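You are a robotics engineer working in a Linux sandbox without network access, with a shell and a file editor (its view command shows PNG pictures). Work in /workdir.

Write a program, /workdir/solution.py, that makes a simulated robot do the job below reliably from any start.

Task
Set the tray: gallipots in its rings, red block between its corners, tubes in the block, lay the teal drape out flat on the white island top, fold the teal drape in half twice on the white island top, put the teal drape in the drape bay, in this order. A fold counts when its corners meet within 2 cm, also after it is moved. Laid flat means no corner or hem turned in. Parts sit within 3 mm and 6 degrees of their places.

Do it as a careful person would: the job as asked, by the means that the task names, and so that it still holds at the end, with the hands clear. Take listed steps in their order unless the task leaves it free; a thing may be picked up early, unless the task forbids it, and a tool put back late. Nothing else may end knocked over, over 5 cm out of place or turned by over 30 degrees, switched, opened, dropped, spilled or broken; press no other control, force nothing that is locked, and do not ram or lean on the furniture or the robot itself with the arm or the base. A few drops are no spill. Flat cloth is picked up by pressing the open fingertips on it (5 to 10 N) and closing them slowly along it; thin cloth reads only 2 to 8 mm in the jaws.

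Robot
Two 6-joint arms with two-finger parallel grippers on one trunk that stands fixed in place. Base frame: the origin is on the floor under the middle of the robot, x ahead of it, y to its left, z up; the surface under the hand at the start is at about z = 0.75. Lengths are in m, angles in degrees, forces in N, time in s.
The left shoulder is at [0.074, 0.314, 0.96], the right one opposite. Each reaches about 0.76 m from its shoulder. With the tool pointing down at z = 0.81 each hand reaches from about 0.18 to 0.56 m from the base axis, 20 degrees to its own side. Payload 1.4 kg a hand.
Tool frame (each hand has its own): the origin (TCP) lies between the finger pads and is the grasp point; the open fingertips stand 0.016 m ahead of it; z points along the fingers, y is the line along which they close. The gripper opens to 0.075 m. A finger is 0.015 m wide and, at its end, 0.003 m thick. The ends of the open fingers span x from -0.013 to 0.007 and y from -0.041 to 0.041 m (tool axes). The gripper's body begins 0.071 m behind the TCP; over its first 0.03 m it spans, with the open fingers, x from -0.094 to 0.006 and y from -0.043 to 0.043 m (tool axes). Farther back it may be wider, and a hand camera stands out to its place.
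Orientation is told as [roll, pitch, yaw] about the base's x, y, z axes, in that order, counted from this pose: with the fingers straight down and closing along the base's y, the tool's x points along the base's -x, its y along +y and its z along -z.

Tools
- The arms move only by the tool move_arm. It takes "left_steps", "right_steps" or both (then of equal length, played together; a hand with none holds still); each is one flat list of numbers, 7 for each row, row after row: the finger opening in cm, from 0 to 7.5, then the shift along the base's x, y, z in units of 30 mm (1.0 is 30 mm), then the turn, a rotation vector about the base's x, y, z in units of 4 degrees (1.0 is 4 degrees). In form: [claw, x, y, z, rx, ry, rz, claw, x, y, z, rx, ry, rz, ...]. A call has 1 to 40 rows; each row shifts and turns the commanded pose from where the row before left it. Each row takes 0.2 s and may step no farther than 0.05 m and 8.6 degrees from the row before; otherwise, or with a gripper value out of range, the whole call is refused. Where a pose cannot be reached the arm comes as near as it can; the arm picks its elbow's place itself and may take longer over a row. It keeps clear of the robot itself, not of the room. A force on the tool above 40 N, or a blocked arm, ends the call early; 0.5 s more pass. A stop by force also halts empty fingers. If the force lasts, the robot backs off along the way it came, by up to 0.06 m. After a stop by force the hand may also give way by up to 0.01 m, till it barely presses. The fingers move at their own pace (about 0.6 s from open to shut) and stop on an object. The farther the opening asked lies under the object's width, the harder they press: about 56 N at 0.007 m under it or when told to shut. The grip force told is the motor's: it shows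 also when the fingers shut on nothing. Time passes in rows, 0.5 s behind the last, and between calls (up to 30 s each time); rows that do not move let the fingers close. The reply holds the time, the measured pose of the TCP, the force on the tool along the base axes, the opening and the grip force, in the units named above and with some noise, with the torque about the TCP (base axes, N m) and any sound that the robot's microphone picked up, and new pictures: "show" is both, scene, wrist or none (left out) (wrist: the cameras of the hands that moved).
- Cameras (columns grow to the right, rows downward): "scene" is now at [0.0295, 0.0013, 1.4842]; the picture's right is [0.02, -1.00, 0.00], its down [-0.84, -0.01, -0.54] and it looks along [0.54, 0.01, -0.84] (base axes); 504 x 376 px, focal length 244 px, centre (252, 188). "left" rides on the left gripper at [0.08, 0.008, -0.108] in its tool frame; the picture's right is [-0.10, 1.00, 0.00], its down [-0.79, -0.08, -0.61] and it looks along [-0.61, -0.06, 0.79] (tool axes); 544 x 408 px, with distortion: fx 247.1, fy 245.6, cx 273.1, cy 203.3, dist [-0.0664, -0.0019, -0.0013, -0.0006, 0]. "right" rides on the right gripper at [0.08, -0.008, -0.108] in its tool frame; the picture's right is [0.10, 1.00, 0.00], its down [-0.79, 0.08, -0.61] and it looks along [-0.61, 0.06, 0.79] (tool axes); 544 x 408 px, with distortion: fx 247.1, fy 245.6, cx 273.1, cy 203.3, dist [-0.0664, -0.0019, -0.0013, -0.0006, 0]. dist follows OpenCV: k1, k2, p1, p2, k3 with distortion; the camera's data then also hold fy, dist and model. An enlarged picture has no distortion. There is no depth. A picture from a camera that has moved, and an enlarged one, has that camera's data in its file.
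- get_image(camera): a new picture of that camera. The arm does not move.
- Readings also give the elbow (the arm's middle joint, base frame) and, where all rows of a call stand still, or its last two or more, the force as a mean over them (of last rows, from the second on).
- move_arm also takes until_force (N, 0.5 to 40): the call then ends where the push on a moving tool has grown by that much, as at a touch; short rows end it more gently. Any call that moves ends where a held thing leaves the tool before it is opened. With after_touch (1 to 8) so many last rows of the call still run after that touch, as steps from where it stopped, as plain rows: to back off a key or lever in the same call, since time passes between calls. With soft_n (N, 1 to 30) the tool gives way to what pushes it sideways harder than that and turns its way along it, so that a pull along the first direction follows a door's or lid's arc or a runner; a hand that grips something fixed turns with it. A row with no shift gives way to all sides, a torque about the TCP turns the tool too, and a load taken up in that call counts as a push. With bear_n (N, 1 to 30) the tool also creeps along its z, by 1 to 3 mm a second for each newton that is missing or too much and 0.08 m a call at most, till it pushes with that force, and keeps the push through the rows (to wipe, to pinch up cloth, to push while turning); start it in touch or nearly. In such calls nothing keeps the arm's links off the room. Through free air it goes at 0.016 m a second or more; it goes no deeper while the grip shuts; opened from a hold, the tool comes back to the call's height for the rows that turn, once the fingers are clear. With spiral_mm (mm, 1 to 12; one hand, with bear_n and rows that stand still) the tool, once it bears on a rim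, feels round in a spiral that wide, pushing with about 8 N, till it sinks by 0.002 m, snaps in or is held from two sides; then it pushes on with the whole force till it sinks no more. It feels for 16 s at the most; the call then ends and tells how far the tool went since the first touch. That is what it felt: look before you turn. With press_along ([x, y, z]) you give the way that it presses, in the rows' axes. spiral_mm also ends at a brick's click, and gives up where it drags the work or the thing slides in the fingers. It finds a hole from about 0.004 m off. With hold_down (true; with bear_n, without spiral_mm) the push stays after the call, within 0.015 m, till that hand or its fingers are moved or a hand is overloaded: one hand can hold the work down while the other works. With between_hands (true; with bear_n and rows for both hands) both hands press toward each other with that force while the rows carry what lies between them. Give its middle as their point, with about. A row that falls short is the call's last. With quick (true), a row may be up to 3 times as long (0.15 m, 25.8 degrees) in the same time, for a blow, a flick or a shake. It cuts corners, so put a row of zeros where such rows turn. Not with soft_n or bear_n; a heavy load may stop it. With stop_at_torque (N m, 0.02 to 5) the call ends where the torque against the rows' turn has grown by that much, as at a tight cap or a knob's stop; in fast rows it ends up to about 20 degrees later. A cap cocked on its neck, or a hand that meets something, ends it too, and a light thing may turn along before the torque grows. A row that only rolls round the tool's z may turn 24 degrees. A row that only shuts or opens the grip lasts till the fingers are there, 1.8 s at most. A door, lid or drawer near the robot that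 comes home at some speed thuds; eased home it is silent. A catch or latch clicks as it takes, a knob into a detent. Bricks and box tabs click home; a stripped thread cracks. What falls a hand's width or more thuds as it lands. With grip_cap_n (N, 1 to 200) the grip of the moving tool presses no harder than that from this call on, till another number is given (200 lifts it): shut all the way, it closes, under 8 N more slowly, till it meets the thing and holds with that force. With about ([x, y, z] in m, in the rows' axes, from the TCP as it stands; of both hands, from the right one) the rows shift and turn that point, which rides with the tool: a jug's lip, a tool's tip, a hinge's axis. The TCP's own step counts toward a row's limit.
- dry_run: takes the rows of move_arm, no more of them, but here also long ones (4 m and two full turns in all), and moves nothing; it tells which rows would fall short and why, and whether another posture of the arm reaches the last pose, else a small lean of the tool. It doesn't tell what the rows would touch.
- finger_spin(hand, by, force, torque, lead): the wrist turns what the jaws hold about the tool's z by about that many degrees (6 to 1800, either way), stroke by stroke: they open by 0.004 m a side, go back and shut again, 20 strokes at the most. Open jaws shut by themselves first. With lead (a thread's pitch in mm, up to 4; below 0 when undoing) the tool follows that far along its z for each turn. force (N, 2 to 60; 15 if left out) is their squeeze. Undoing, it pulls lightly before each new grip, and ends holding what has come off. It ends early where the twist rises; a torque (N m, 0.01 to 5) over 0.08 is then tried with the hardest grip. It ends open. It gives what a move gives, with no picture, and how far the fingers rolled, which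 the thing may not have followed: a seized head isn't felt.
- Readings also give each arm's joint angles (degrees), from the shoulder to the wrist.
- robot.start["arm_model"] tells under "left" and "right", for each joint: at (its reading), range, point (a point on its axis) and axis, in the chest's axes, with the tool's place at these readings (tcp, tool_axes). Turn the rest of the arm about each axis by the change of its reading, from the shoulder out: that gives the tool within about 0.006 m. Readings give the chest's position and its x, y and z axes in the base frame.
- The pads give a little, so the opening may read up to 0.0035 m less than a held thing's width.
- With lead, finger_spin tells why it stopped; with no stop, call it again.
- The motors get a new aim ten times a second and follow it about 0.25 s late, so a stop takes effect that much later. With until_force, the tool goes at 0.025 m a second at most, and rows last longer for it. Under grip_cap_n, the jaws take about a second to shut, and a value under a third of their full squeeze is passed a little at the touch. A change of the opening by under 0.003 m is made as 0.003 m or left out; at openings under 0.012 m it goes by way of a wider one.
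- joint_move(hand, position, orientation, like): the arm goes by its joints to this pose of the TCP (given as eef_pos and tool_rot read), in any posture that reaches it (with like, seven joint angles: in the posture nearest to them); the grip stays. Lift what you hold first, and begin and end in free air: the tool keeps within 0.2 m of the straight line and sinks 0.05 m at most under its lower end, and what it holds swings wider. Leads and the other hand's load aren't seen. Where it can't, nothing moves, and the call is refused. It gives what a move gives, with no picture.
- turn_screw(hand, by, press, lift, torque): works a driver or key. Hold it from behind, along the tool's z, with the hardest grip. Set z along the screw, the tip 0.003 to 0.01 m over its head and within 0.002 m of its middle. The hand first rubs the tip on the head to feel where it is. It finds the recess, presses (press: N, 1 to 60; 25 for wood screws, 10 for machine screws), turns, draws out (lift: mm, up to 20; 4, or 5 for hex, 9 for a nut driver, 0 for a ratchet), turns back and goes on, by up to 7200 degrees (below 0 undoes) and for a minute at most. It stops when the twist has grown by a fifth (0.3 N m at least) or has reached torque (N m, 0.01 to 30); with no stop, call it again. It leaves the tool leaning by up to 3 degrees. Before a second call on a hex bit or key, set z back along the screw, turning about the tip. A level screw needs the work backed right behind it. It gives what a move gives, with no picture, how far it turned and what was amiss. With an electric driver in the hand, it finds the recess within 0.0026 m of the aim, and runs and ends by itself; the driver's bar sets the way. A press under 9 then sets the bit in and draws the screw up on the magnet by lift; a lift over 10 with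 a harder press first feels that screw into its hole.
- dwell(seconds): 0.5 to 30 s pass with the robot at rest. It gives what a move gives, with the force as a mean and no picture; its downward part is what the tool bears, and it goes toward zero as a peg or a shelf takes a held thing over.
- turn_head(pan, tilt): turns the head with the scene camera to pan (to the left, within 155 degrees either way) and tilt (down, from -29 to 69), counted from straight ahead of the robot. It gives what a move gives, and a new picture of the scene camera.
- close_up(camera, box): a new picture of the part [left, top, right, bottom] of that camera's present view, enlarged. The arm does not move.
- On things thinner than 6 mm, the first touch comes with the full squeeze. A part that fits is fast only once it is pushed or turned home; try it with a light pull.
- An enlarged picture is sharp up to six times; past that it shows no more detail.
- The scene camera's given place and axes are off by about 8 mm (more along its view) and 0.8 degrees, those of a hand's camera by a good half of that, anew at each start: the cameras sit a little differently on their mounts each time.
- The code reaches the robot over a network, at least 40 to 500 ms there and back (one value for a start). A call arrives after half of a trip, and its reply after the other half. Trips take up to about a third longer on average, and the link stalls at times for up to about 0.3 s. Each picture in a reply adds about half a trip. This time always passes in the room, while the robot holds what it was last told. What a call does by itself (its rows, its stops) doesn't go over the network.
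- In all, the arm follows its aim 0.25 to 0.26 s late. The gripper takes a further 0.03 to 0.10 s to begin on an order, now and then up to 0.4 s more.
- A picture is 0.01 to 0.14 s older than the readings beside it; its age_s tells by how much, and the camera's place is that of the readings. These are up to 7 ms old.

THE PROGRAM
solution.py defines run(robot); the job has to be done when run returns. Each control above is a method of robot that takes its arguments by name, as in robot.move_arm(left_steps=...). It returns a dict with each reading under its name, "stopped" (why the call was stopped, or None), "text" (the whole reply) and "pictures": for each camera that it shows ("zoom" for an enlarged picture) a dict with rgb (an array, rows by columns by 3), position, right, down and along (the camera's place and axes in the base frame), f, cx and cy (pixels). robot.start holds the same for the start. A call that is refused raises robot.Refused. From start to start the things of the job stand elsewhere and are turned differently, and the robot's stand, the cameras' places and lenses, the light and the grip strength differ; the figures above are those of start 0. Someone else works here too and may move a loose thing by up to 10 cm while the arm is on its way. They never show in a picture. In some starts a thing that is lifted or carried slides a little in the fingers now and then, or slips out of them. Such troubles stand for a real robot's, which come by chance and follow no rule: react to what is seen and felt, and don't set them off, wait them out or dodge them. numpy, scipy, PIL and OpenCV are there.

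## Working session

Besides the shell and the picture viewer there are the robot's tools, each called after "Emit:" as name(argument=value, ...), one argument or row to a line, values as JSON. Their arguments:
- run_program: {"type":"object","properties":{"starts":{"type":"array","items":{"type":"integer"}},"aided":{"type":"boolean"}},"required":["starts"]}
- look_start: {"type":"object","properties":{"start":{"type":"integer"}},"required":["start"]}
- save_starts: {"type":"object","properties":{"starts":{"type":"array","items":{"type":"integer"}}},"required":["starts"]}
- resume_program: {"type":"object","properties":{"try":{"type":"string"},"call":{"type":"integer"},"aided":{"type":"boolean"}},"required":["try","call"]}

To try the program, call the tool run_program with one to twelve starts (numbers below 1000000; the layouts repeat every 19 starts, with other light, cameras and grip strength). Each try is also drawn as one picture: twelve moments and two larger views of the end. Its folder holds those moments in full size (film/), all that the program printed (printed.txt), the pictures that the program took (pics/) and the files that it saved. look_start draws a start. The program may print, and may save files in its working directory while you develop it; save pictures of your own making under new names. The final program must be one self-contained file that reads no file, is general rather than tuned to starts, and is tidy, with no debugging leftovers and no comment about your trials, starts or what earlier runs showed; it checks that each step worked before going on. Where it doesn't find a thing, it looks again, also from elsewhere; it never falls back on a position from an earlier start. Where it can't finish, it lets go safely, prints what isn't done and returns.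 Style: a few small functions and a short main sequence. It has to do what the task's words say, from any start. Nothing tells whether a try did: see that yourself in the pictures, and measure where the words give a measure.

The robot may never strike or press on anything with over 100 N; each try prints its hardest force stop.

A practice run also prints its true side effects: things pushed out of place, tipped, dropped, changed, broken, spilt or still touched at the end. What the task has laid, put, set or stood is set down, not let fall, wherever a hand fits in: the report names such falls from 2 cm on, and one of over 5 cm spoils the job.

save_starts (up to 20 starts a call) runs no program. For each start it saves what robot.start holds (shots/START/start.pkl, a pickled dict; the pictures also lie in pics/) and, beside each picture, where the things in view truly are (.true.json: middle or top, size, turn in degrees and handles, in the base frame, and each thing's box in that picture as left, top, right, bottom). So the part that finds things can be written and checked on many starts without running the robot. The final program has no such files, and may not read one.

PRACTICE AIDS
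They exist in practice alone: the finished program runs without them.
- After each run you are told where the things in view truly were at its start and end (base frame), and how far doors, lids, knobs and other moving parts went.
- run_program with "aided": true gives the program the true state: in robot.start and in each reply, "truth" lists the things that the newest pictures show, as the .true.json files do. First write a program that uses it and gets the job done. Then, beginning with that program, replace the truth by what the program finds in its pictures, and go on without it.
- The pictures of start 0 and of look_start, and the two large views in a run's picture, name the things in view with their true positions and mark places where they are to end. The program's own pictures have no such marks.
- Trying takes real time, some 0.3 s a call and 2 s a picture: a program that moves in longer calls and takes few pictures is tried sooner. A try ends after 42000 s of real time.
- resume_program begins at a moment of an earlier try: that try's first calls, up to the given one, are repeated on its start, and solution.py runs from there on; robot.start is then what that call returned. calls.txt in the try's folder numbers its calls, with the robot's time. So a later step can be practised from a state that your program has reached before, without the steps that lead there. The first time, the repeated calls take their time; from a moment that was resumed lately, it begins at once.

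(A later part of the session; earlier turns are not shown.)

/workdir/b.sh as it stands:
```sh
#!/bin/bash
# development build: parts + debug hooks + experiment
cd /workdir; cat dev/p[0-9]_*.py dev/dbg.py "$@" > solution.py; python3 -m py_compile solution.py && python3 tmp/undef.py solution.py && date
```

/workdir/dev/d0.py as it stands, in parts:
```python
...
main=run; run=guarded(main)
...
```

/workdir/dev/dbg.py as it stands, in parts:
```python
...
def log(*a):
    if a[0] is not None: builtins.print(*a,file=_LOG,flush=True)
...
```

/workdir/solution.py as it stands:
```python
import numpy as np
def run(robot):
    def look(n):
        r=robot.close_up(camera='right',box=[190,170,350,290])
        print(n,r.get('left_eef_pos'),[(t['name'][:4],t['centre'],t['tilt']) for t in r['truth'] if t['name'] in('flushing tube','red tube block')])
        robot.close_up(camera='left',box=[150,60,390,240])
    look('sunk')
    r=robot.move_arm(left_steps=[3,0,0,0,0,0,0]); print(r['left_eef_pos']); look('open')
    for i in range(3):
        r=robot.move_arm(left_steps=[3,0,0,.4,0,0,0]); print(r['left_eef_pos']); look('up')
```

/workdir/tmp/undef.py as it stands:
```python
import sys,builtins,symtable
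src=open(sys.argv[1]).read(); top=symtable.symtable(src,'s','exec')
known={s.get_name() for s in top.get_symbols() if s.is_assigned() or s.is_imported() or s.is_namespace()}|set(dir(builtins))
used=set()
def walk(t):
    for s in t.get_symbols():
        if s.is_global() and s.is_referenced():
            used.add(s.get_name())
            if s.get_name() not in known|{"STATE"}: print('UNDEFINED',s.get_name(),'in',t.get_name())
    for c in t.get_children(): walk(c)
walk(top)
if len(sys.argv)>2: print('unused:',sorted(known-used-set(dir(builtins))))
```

```bash
cd /workdir; for r in 141 142 143 145 146 147 149 150 151 152; do for d in runs/${r}_*; do echo "== $d"; grep "NOTE key [pshcb] \|NOTE stow\|NOTE fold_again\|key bay" $d/log.txt 2>/dev/null| cut -c1-110 | head -12; done; done 2>/dev/null | head -90
```

```text
== runs/141_start151
NOTE fold_again [[4, 1, 2], [9, 3, 3], [3, -1, 6]] max 9
== runs/142_start152
NOTE fold_again [[2, -7, 2], [8, 9, 3], [5, 0, 4]] max 17
== runs/143_start160
NOTE fold_again [[-7, -5, 1], [10, 7, 1], [-4, -16, 1]] max 26
== runs/145_start157
NOTE key p [[5, -5, 2], [0, -16, 0], [-7, -21, 3]] max 22
NOTE key s [[5, -5, 2], [0, -16, 0], [-7, -21, 3]] max 22
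NOTE key h [[5, -5, 1], [0, -16, 0], [-8, -21, 3]] max 22
NOTE key c [[6, -2, 2], [0, -11, 1], [-13, -14, 5]] max 22
NOTE key bay [-114, -91] [120, 144]
NOTE key b [[6, -2, 2], [-1, -11, 1], [-13, -14, 5]] max 22
NOTE key bay [-113, -101] [115, 144]
NOTE key b [[6, -1, 2], [-1, -10, 0], [-19, -22, 0]] max 32
NOTE key bay [-114, -101] [111, 144]
NOTE key b [[6, -1, 2], [-1, -11, 0], [-19, -23, 0]] max 33
== runs/146_start162
NOTE key p [[5, -9, 2], [12, -4, 2], [2, 0, 7]] max 12
NOTE key s [[5, -9, 1], [13, -4, 2], [2, 0, 7]] max 13
NOTE key h [[6, -9, 2], [13, -4, 2], [1, 0, 7]] max 13
NOTE key c [[5, -6, 2], [10, -2, 2], [-3, 3, 7]] max 14
NOTE key bay [-91, -70] [114, 149]
NOTE key b [[5, -6, 2], [11, -2, 2], [-3, 4, 7]] max 16
NOTE key bay [-90, -83] [112, 140]
NOTE key b [[5, -6, 2], [10, -3, 2], [-16, -20, 3]] max 31
NOTE key bay [-90, -97] [109, 138]
NOTE key b [[5, -6, 2], [4, -12, 2], [-26, -34, 4]] max 42
== runs/147_start168
NOTE fold_again [[5, -6, 1], [7, -4, 2], [11, -3, 6]] max 12
== runs/149_start179
NOTE fold_again [[-1, -8, 1], [0, -17, 2], [-7, -18, 5]] max 19
NOTE key p [[0, -8, 1], [0, -17, 1], [-7, -19, 4]] max 20
NOTE key s [[0, -9, 1], [1, -18, 1], [-7, -19, 4]] max 20
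NOTE key h [[0, -8, 1], [0, -17, 1], [-7, -18, 5]] max 19
NOTE key c [[1, -7, 1], [3, -15, 2], [-7, -16, 4]] max 17
NOTE key bay [-94, -118] [123, 106]
NOTE key b [[1, -6, 1], [3, -14, 2], [-7, -15, 5]] max 17
NOTE stow [[1, -6, 1], [3, -14, 2], [-7, -15, 5]] max 17
== runs/150_start179
== runs/151_start179
== runs/152_start179
NOTE fold_again [[4, -7, 2], [3, -19, 0], [0, -17, 7]] max 19
NOTE key p [[5, -7, 2], [5, -20, 0], [1, -18, 6]] max 20
NOTE key s [[4, -7, 2], [4, -20, 0], [1, -17, 6]] max 20
NOTE key h [[5, -7, 2], [4, -21, 0], [-2, -17, 5]] max 21
NOTE key c [[7, -1, 2], [7, -13, 13], [-3, -12, 10]] max 19
NOTE key bay [-117, -125] [110, 112]
NOTE key b [[7, -1, 2], [7, -14, 10], [-3, -13, 6]] max 18
NOTE stow [[7, -1, 2], [7, -14, 10], [-3, -13, 6]] max 18
```

```bash
cd /workdir && for f in w4 w5 u7; do echo "## $f"; cat tmp/$f.py; done; python3 tmp/w4.py 148 | cut -c1-220;  python3 tmp/w5.py 144 148 | cut -c1-220 | tail -30
```

```text
## w4
exec(open('/workdir/tmp/dev.py').read())
import re,warnings; warnings.simplefilter('ignore')
def log(*a): pass
np.set_printoptions(precision=0); O=[]; X=[]
tr=lambda v:np.array(v.d['truth']['teal drape'][0]['own_corners'])[:,:3]
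for d in sorted(sum((glob.glob(f'/workdir/runs/{r}*') for r in sys.argv[1:]),[])):
    run=d.split('/')[-1]; T=open(d+'/log.txt').read()
    if 'PEEKR' not in T or 'NOTE fold_again' not in T: continue
    r=lv(run,int(re.findall(r'PEEKR (\d+)',T)[-1])); tool=r.d['arms'][1]; tip=placed(tool,[0,0,.016]); way=unit(level(tool[:3,1],0)); way*=np.sign(way[0]); al=np.cross(UP,way); M=np.c_[way,al,UP]*1000
    F=np.array(eval(re.findall(r'DRAPE (\[\[.*?\]\])',T[:T.index('NOTE fold_again')])[-1]))/1000; p=teal_outline(r); p=p[apart(p,tip+way*.029-al*.023)<.06]
    e=p[(p@(al-0.5*way)).argmin()]; c=tr(r); ltip=placed(r.d['arms'][0],[0,0,.016])
    z=lv(run,int(re.findall(r'PEEKZ (\d+)',T)[-1]))
    res=((F[1:3].mean(0)-F[3])@al-(tip-e)@al)*1000+26
    x=np.r_[res,((e-c[3])@M)[1],((c[1:3].mean(0)-tip)@M)[1],((c[1:3].mean(0)-c[3])@M)[1]-(tip-e)@al*1000+26,((F[1:3]-c[1:3]).mean(0)@M)[1],((F[3]-c[3])@M)[1],(c[1:3,2].mean()-.75)*1000,((c[0]-c[3])@M)[1:],apart(ltip,tip)*1000,heading(way),np.degrees(np.arcsin(tool[:3,2]@al))]
    X.append(x); O.append((res,f"{run.replace('start',''):8} res {x[0]:4.0f} e-D {x[1]:4.0f} BC-tip {x[2]:4.0f} before {x[3]:4.0f} relBC {x[4]:4.0f} relD {x[5]:4.0f} z {x[6]:3.0f} A {x[7:9]} span {x[9]:.0f} way {x[10]:.0f} lean {x[11]:.0f}"))
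for o in sorted(O): print(o[1])
X=np.array(X); np.set_printoptions(precision=1); print(X.mean(0),X.std(0),np.corrcoef(X.T)[[0,3,4]],sep='\n')
## w5
exec(open('/workdir/tmp/dev.py').read())
import re,warnings; warnings.simplefilter('ignore')
def log(*a): pass
np.set_printoptions(precision=0); X=[]; N=[]
tr=lambda v:np.array(v.d['truth']['teal drape'][0]['own_corners'])[:,:3]
for d in sorted(sum((glob.glob(f'/workdir/runs/{r}*') for r in sys.argv[1:]),[])):
    run=d.split('/')[-1]; T=open(d+'/log.txt').read()
    if 'PEEKR' not in T or 'NOTE fold_again' not in T or 'DRAPE' not in T or run=='138_start110': continue
    r=lv(run,int(re.findall(r'PEEKR (\d+)',T)[-1])); tool=r.d['arms'][1]; tip=placed(tool,[0,0,.016]); way=unit(level(tool[:3,1],0)); way*=np.sign(way[0]); al=np.cross(UP,way); M=np.c_[way,al,UP]*1000
    F=np.array(eval(re.findall(r'DRAPE (\[\[.*?\]\])',T[:T.index('NOTE fold_again')])[-1]))/1000; p=teal_outline(r); p=p[apart(p,tip+way*.029-al*.023)<.06]
    e=p[(p@(al-0.5*way)).argmin()]; c=tr(r); ltip=placed(r.d['arms'][0],[0,0,.016])
    i=T.rindex('NOTE key traced r'); j=T[:i].rindex('NOTE trace r'); nc=int(re.findall(r'PEEKC (\d+)',T[:i])[-1]); g=lv(run,[k for k in views(run) if k>nc][1]); gt=g.d['arms'][1]; gw=unit(level(gt[:3,1],0)); gw*=np.sign(gw[0]); ga=np.cross(UP,gw)
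    res=((F[1:3].mean(0)-F[[0,3]].mean(0))-(tip-e))@M
    x=dict(resx=res[0],resy=res[1],lean=np.degrees(np.arcsin(tool[:3,2]@al)),roll=np.degrees(np.arcsin(abs(tool[2,1]))),tlean=np.degrees(np.arcsin(gt[:3,2]@ga)),troll=np.degrees(np.arcsin(abs(gt[2,1]))),x=tip[0]*1000,y=tip[1]*1000,way=heading(way),span=apart(ltip,tip)*1000,skew=(ltip-tip)@way*1000,w=r.d['width']*1e4,slack=int(run[:3])>=141,eD=((e-c[3])@M)[1],BCtip=((c[1:3].mean(0)-tip)@M)[1],rel=((F[1:3]-c[1:3]).mean(0)@M)[1],offx=(tip-e)@way*1000,offy=(tip-e)@al*1000)
    X.append(list(x.values())); N.append(run)
pickle.dump((N,list(x),np.array(X,float)),open('/workdir/tmp/w5.pkl','wb'))
X=np.array(X,float); np.set_printoptions(precision=2); print(len(X))
for k,a,b,m,s in zip(x,np.corrcoef(X.T)[0],np.corrcoef(X.T)[1],X.mean(0),X.std(0)): print(f'{k:6} {m:7.1f} {s:6.1f}  {a:5.2f} {b:5.2f}')
for sl in (0,1):
    for L in (18,24,30,36,42,48):
        k=(X[:,12]==sl)&(abs(X[:,2]-L)<3)
        if k.any(): print(sl,L,X[k,1].mean().round(1),np.sort(X[k,1]).round().astype(int).tolist(),'| x',X[k,0].mean().round(1))
## u7
exec(open('/workdir/tmp/dev.py').read())
import re,warnings; warnings.simplefilter('ignore')
def log(*a): pass
N,R=pickle.load(open('/workdir/tmp/u3.pkl','rb')); np.set_printoptions(precision=0); O=[]; X=[]
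tr=lambda v:np.array(v.d['truth']['teal drape'][0]['own_corners'])[:,:3]
for d in sorted(sum((glob.glob(f'/workdir/runs/{r}*') for r in sys.argv[1:]),[])):
    run=d.split('/')[-1]; T=open(d+'/log.txt').read()
    if 'PEEKR' not in T or 'NOTE fold_again' not in T or run=='138_start110': continue
    r=lv(run,int(re.findall(r'PEEKR (\d+)',T)[-1])); tool=r.d['arms'][1]; tip=placed(tool,[0,0,.016]); way=unit(level(tool[:3,1],0)); way*=np.sign(way[0]); al=np.cross(UP,way)
    F=np.array(eval(re.findall(r'DRAPE (\[\[.*?\]\])',T[:T.index('NOTE fold_again')])[-1])); p=teal_outline(r); p=p[apart(p,tip+way*.029-al*.023)<.06]
    res=(F[1:3]-F[3])@al-(tip-p[(p@(al-0.5*way)).argmin()])@al*1000+26
    i=T.rindex('NOTE key traced r'); j=T[:i].rindex('NOTE trace r'); tilt=re.findall(r'-?\d+',re.sub(r'np.int64','',T[j:j+80]))[:2]
    n0=int(re.findall(r'PEEK (\d+)',T[:j])[-1]); nc=int(re.findall(r'PEEKC (\d+)',T[:i])[-1]); ns=[k for k in views(run) if k>n0]
    s=lv(run,ns[0]); c=lv(run,nc); g=lv(run,[k for k in ns if k>nc][1]); m=lv(run,int(re.findall(r'PEEKM (\d+)',T)[-1]))
    tool=g.d['arms'][1]; way=unit(level(tool[:3,1],0)); way*=np.sign(way[0]); al=np.cross(UP,way); M=np.c_[way,al]*1000
    p=teal_outline(lv(run,n0)); hc=p[(p@(al+way)).argmin()]; wc=sight_corner(teal_outline(s),hc,al,way,.05); wc=hc if wc is None else wc
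    tip=placed(tool,[0,0,.016]); tipm=placed(m.d['arms'][1],[0,0,.016])
    t0=tr(s)[1:3]; outer=t0[(t0@al).argmin()]
    x=np.r_[int(tilt[0]),(wc-hc)@M,(t0[0]-t0[1])@M,((tr(c)[1:3]-t0)@M)[:,1],((tr(g)[1:3]-tr(c)[1:3])@M)[:,1],(tip-wc)@M,((tr(m)[1:3]-tipm-tr(g)[1:3]+tip)@M)[:,1],((tr(g)[1:3]-t0)@M)[:,0].mean()]
    X.append(np.r_[res,x])
    O.append((res.mean(),f"{run.replace('start',''):8} {res} lean {x[0]:.0f} w-h {x[1:3]} b {x[3:5]} run {x[5:7]} shut {x[7:9]} tip {x[9:11]} later {x[11:13]} push {x[13]:.0f}"))
for o in sorted(O): print(o[1])
X=np.array(X); np.set_printoptions(precision=1); print(X.mean(0),X.std(0),np.corrcoef(X.T)[:2],sep='\n')
148_173  res  -23 e-D  -20 BC-tip  -28 before  -22 relBC   -1 relD    0 z  48 A [-3. 13.] span 136 way -2 lean 36
148_169  res  -15 e-D   -8 BC-tip  -36 before  -17 relBC    3 relD   -0 z  46 A [-6.  5.] span 132 way -2 lean 42
148_175  res   -9 e-D   -9 BC-tip  -27 before  -10 relBC    1 relD    0 z  47 A [-8.  5.] span 133 way -1 lean 36
148_177  res   -9 e-D  -13 BC-tip  -17 before   -5 relBC   -4 relD    0 z  46 A [-5.  5.] span 137 way -4 lean 36
148_171  res   -6 e-D  -10 BC-tip  -22 before   -6 relBC   -1 relD   -1 z  48 A [-2.  8.] span 140 way -5 lean 30
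148_172  res   -6 e-D  -17 BC-tip   -9 before   -0 relBC   -5 relD    0 z  49 A [-5.  7.] span 134 way -1 lean 36
148_170  res   -4 e-D  -16 BC-tip  -15 before   -5 relBC    1 relD    0 z  42 A [-1. 12.] span 140 way -4 lean 36
148_176  res   -2 e-D   -9 BC-tip  -14 before    3 relBC   -6 relD   -1 z  46 A [-3.  8.] span 134 way -5 lean 30
148_178  res    0 e-D  -19 BC-tip   -1 before    6 relBC   -5 relD    0 z  48 A [-3.  4.] span 136 way -3 lean 36
148_174  res    1 e-D    0 BC-tip  -26 before    0 relBC    1 relD    0 z  48 A [5. 6.] span 135 way 3 lean 24
148_180  res    4 e-D  -10 BC-tip  -12 before    4 relBC   -0 relD    0 z  48 A [-3.  6.] span 138 way -4 lean 24
[ -6.2 -11.9 -18.8  -4.7  -1.6  -0.2  47.   -2.9   7.2 136.   -2.7  33.2]
[7.3 5.6 9.5 8.5 2.9 0.4 1.9 3.1 2.8 2.5 2.2 5.4]
[[ 1.   0.4  0.6  0.9 -0.3 -0.1  0.1  0.4 -0.4  0.3  0.  -0.7]
 [ 0.9  0.2  0.8  1.  -0.6 -0.2  0.2  0.3 -0.4  0.2 -0.1 -0.6]
 [-0.3  0.4 -0.8 -0.6  1.   0.3 -0.3  0.1  0.1  0.   0.3  0. ]]
23
resx      29.9    4.7   1.00  0.67
resy     -29.5    7.0   0.67  1.00
lean      33.2    6.1  -0.60 -0.71
roll      22.4    4.4  -0.33 -0.05
tlean     24.5    3.7   0.42  0.20
troll     54.7    0.5  -0.21 -0.22
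x        433.0   16.6   0.15  0.11
y       -274.8   22.1  -0.34 -0.11
way       -3.0    1.9   0.28  0.09
span     136.0    5.8   0.55  0.28
skew     -17.0    8.5  -0.23 -0.11
w         25.4    0.8  -0.10  0.01
slack      1.0    0.0    nan   nan
eD       -13.2    6.9   0.40  0.56
BCtip    -18.6    8.0   0.14  0.36
rel        0.2    3.8   0.25  0.15
offx     -28.3    1.7  -0.24 -0.12
offy      27.0    1.6  -0.37 -0.45
1 24 -23.5 [-27, -26, -26, -20, -19] | x 32.6
1 30 -25.6 [-32, -28, -26, -26, -16] | x 32.8
1 36 -31.1 [-46, -33, -32, -31, -30, -29, -29, -27, -24] | x 29.6
1 42 -38.6 [-41, -39, -38, -37] | x 23.8
```

```bash
cd /workdir && for s in 181 187 188; do ls runs/153_start$s/pics/*.png | tail -14 | xargs -n1 basename | tr '\n' ' '; echo; done; python3 - <<'E'
import cv2,glob,numpy as np
rows=[]
for s in (181,187,188):
    f=[x for x in sorted(glob.glob(f'runs/153_start{s}/pics/*.png')) if 'scene' not in x][-5:]
    f=[f[0],f[1],f[3],f[4]]
    rows.append(np.hstack([cv2.putText(cv2.resize(cv2.imread(x),(504,376)),x[-22:],(5,15),0,.5,(0,0,255)) for x in f]))
cv2.imwrite('tmp/m.png',np.vstack(rows))
E
```

```text
428_right.png 431_right.png 433_right.png 440_scene.png 441_zoom.png 442_scene.png 443_zoom.png 463_scene.png 464_zoom.png 472_scene.png 473_zoom.png 475_left.png 488_scene.png 489_zoom.png 
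400_left.png 402_right.png 404_right.png 412_scene.png 413_zoom.png 414_scene.png 415_zoom.png 433_scene.png 434_zoom.png 442_scene.png 443_zoom.png 445_left.png 460_scene.png 461_zoom.png 
386_left.png 388_right.png 390_right.png 398_scene.png 399_zoom.png 400_scene.png 401_zoom.png 419_scene.png 420_zoom.png 427_scene.png 428_zoom.png 430_left.png 444_scene.png 445_zoom.png 
```

View /workdir/tmp/m.png

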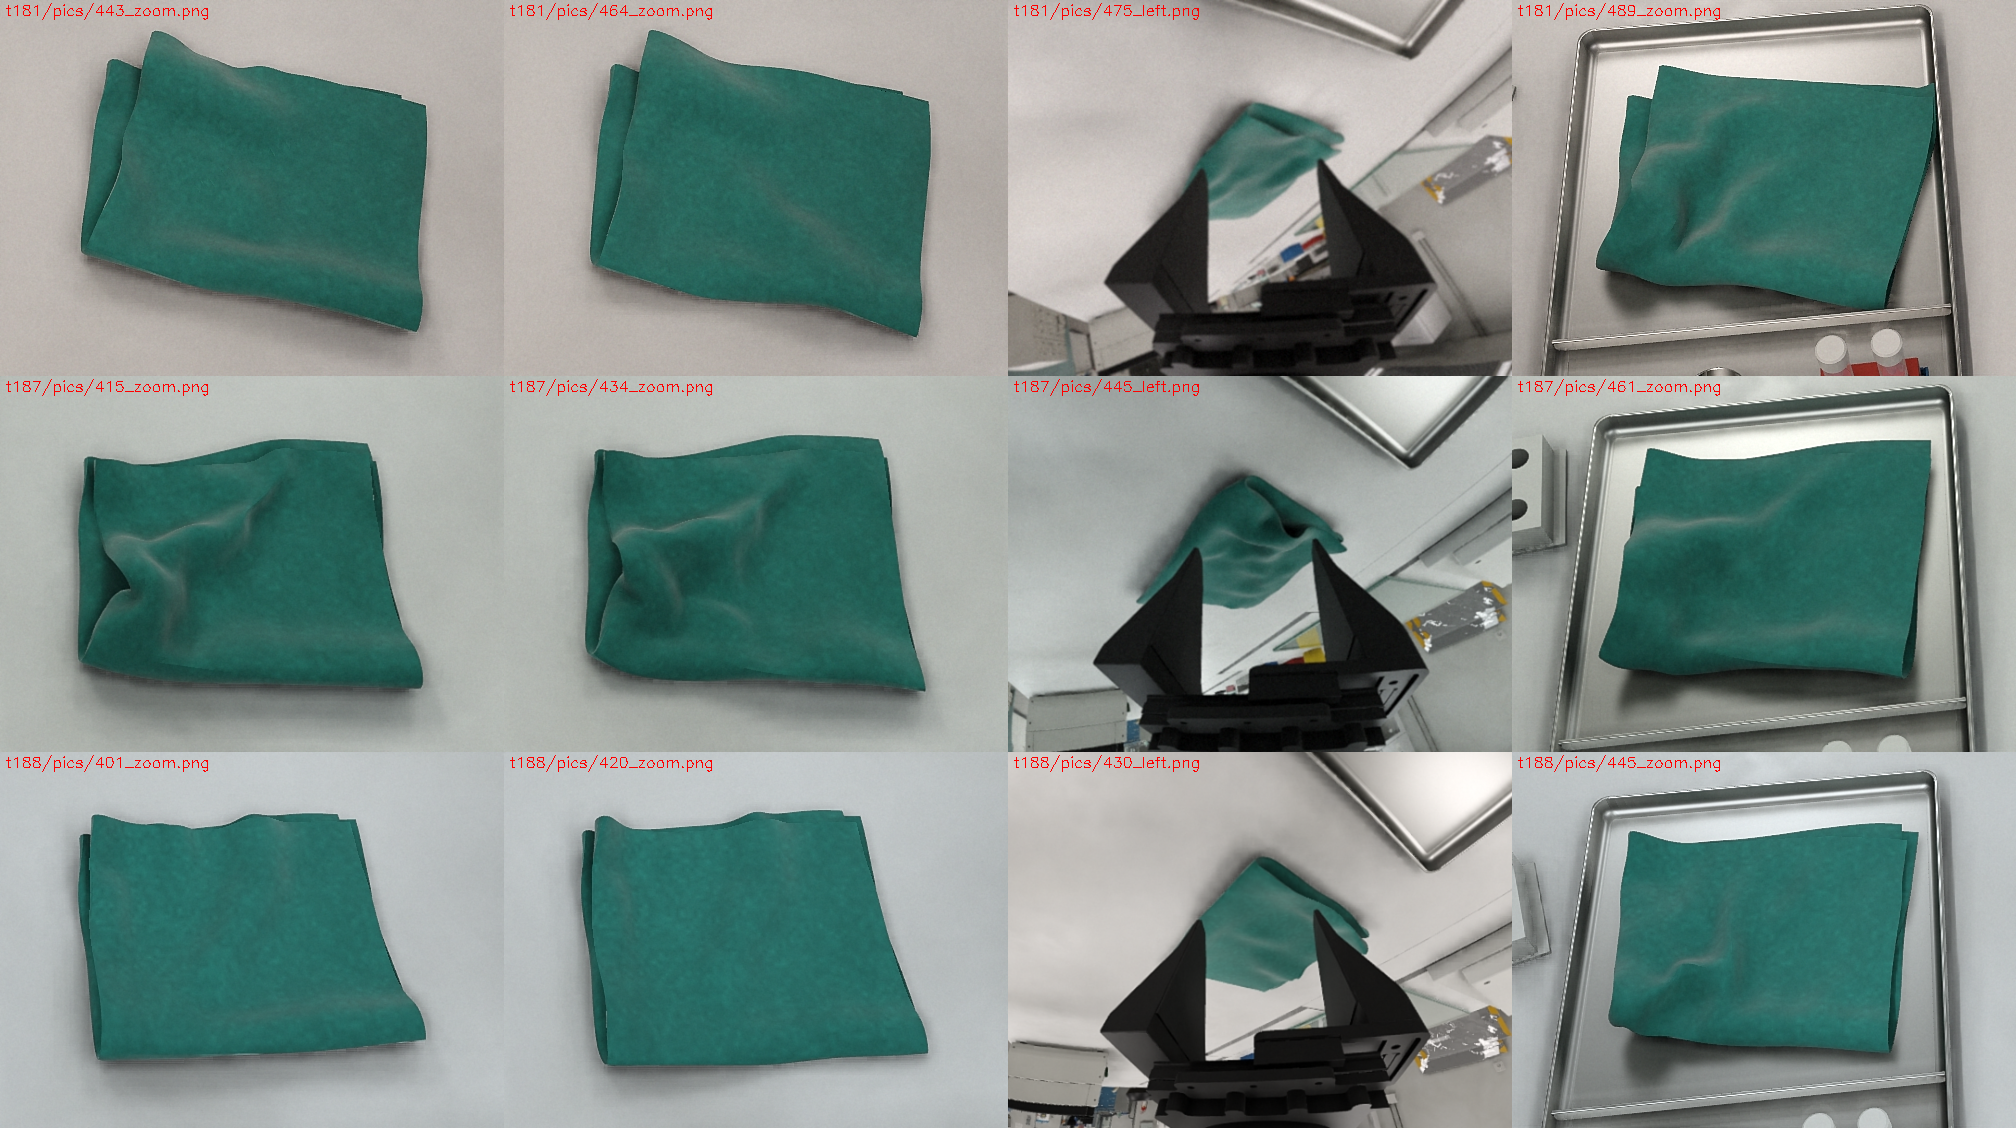

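```bash
cd /workdir && python3 - <<'E'
import cv2,glob,numpy as np
rows=[]
for s in (187,188):
    f=[x for x in sorted(glob.glob(f'runs/153_start{s}/pics/*.png')) if 'scene' not in x][-7:]
    f=[f[0],f[2],f[3],f[6]]; R=[]
    for x in f:
        im=cv2.imread(x); 
        if 'zoom' in x:
            m=(im[...,1].astype(int)-im[...,2])>30; ys,xs=np.nonzero(m); k=(xs-ys*1.5).argmax(); cx,cy=xs[k],ys[k]
            im=im[max(0,cy-25):max(0,cy-25)+100,cx-105:cx+28]
        g=im[...,1].astype(float); m=(im[...,1].astype(int)-im[...,2])>30; lo,hi=np.percentile(g[m],[2,98])
        im=np.clip((g-lo)/(hi-lo)*200+20,0,255).astype(np.uint8)
        R.append(cv2.putText(cv2.resize(im,(504,376),interpolation=cv2.INTER_CUBIC),x[-22:],(5,15),0,.5,0))
    rows.append(np.hstack(R))
cv2.imwrite('tmp/m.png',np.vstack(rows))
E
```

```text
(no output)
```

View /workdir/tmp/m.png

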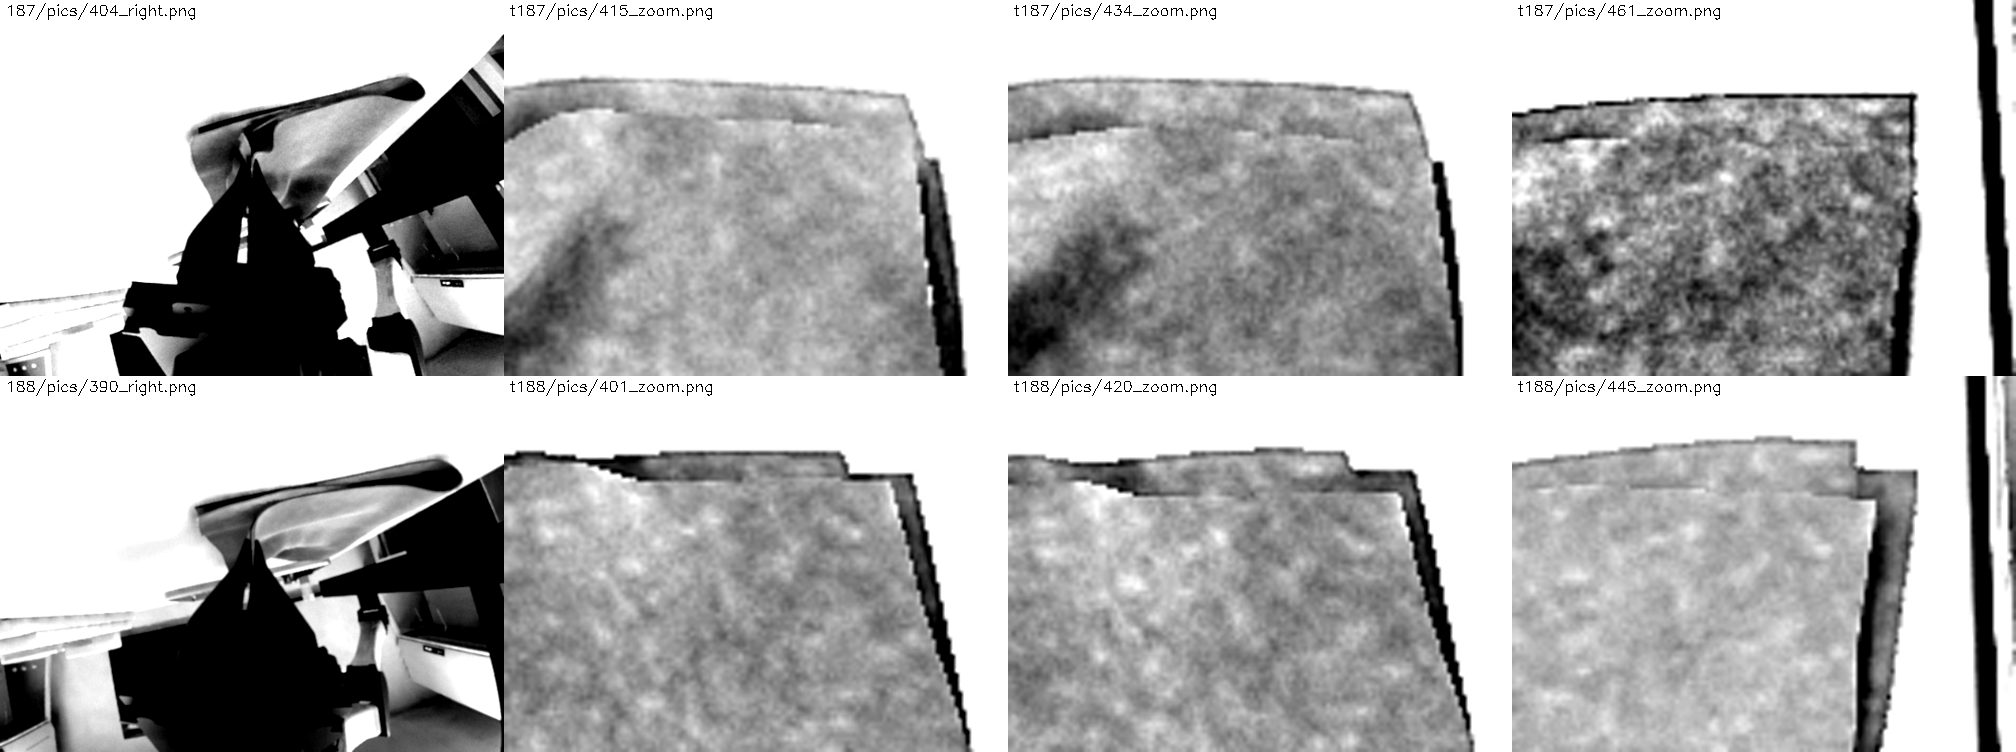

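```bash
cd /workdir && cat > dev/e51.py <<'E'
def press_crease(rig): pass
P['bay_y']=0.094
@guarded
def run(robot):
    log('NOTE key V',len(P)); main(robot)
E
./b.sh dev/d0.py dev/e51.py
```

```text
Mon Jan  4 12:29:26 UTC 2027
```

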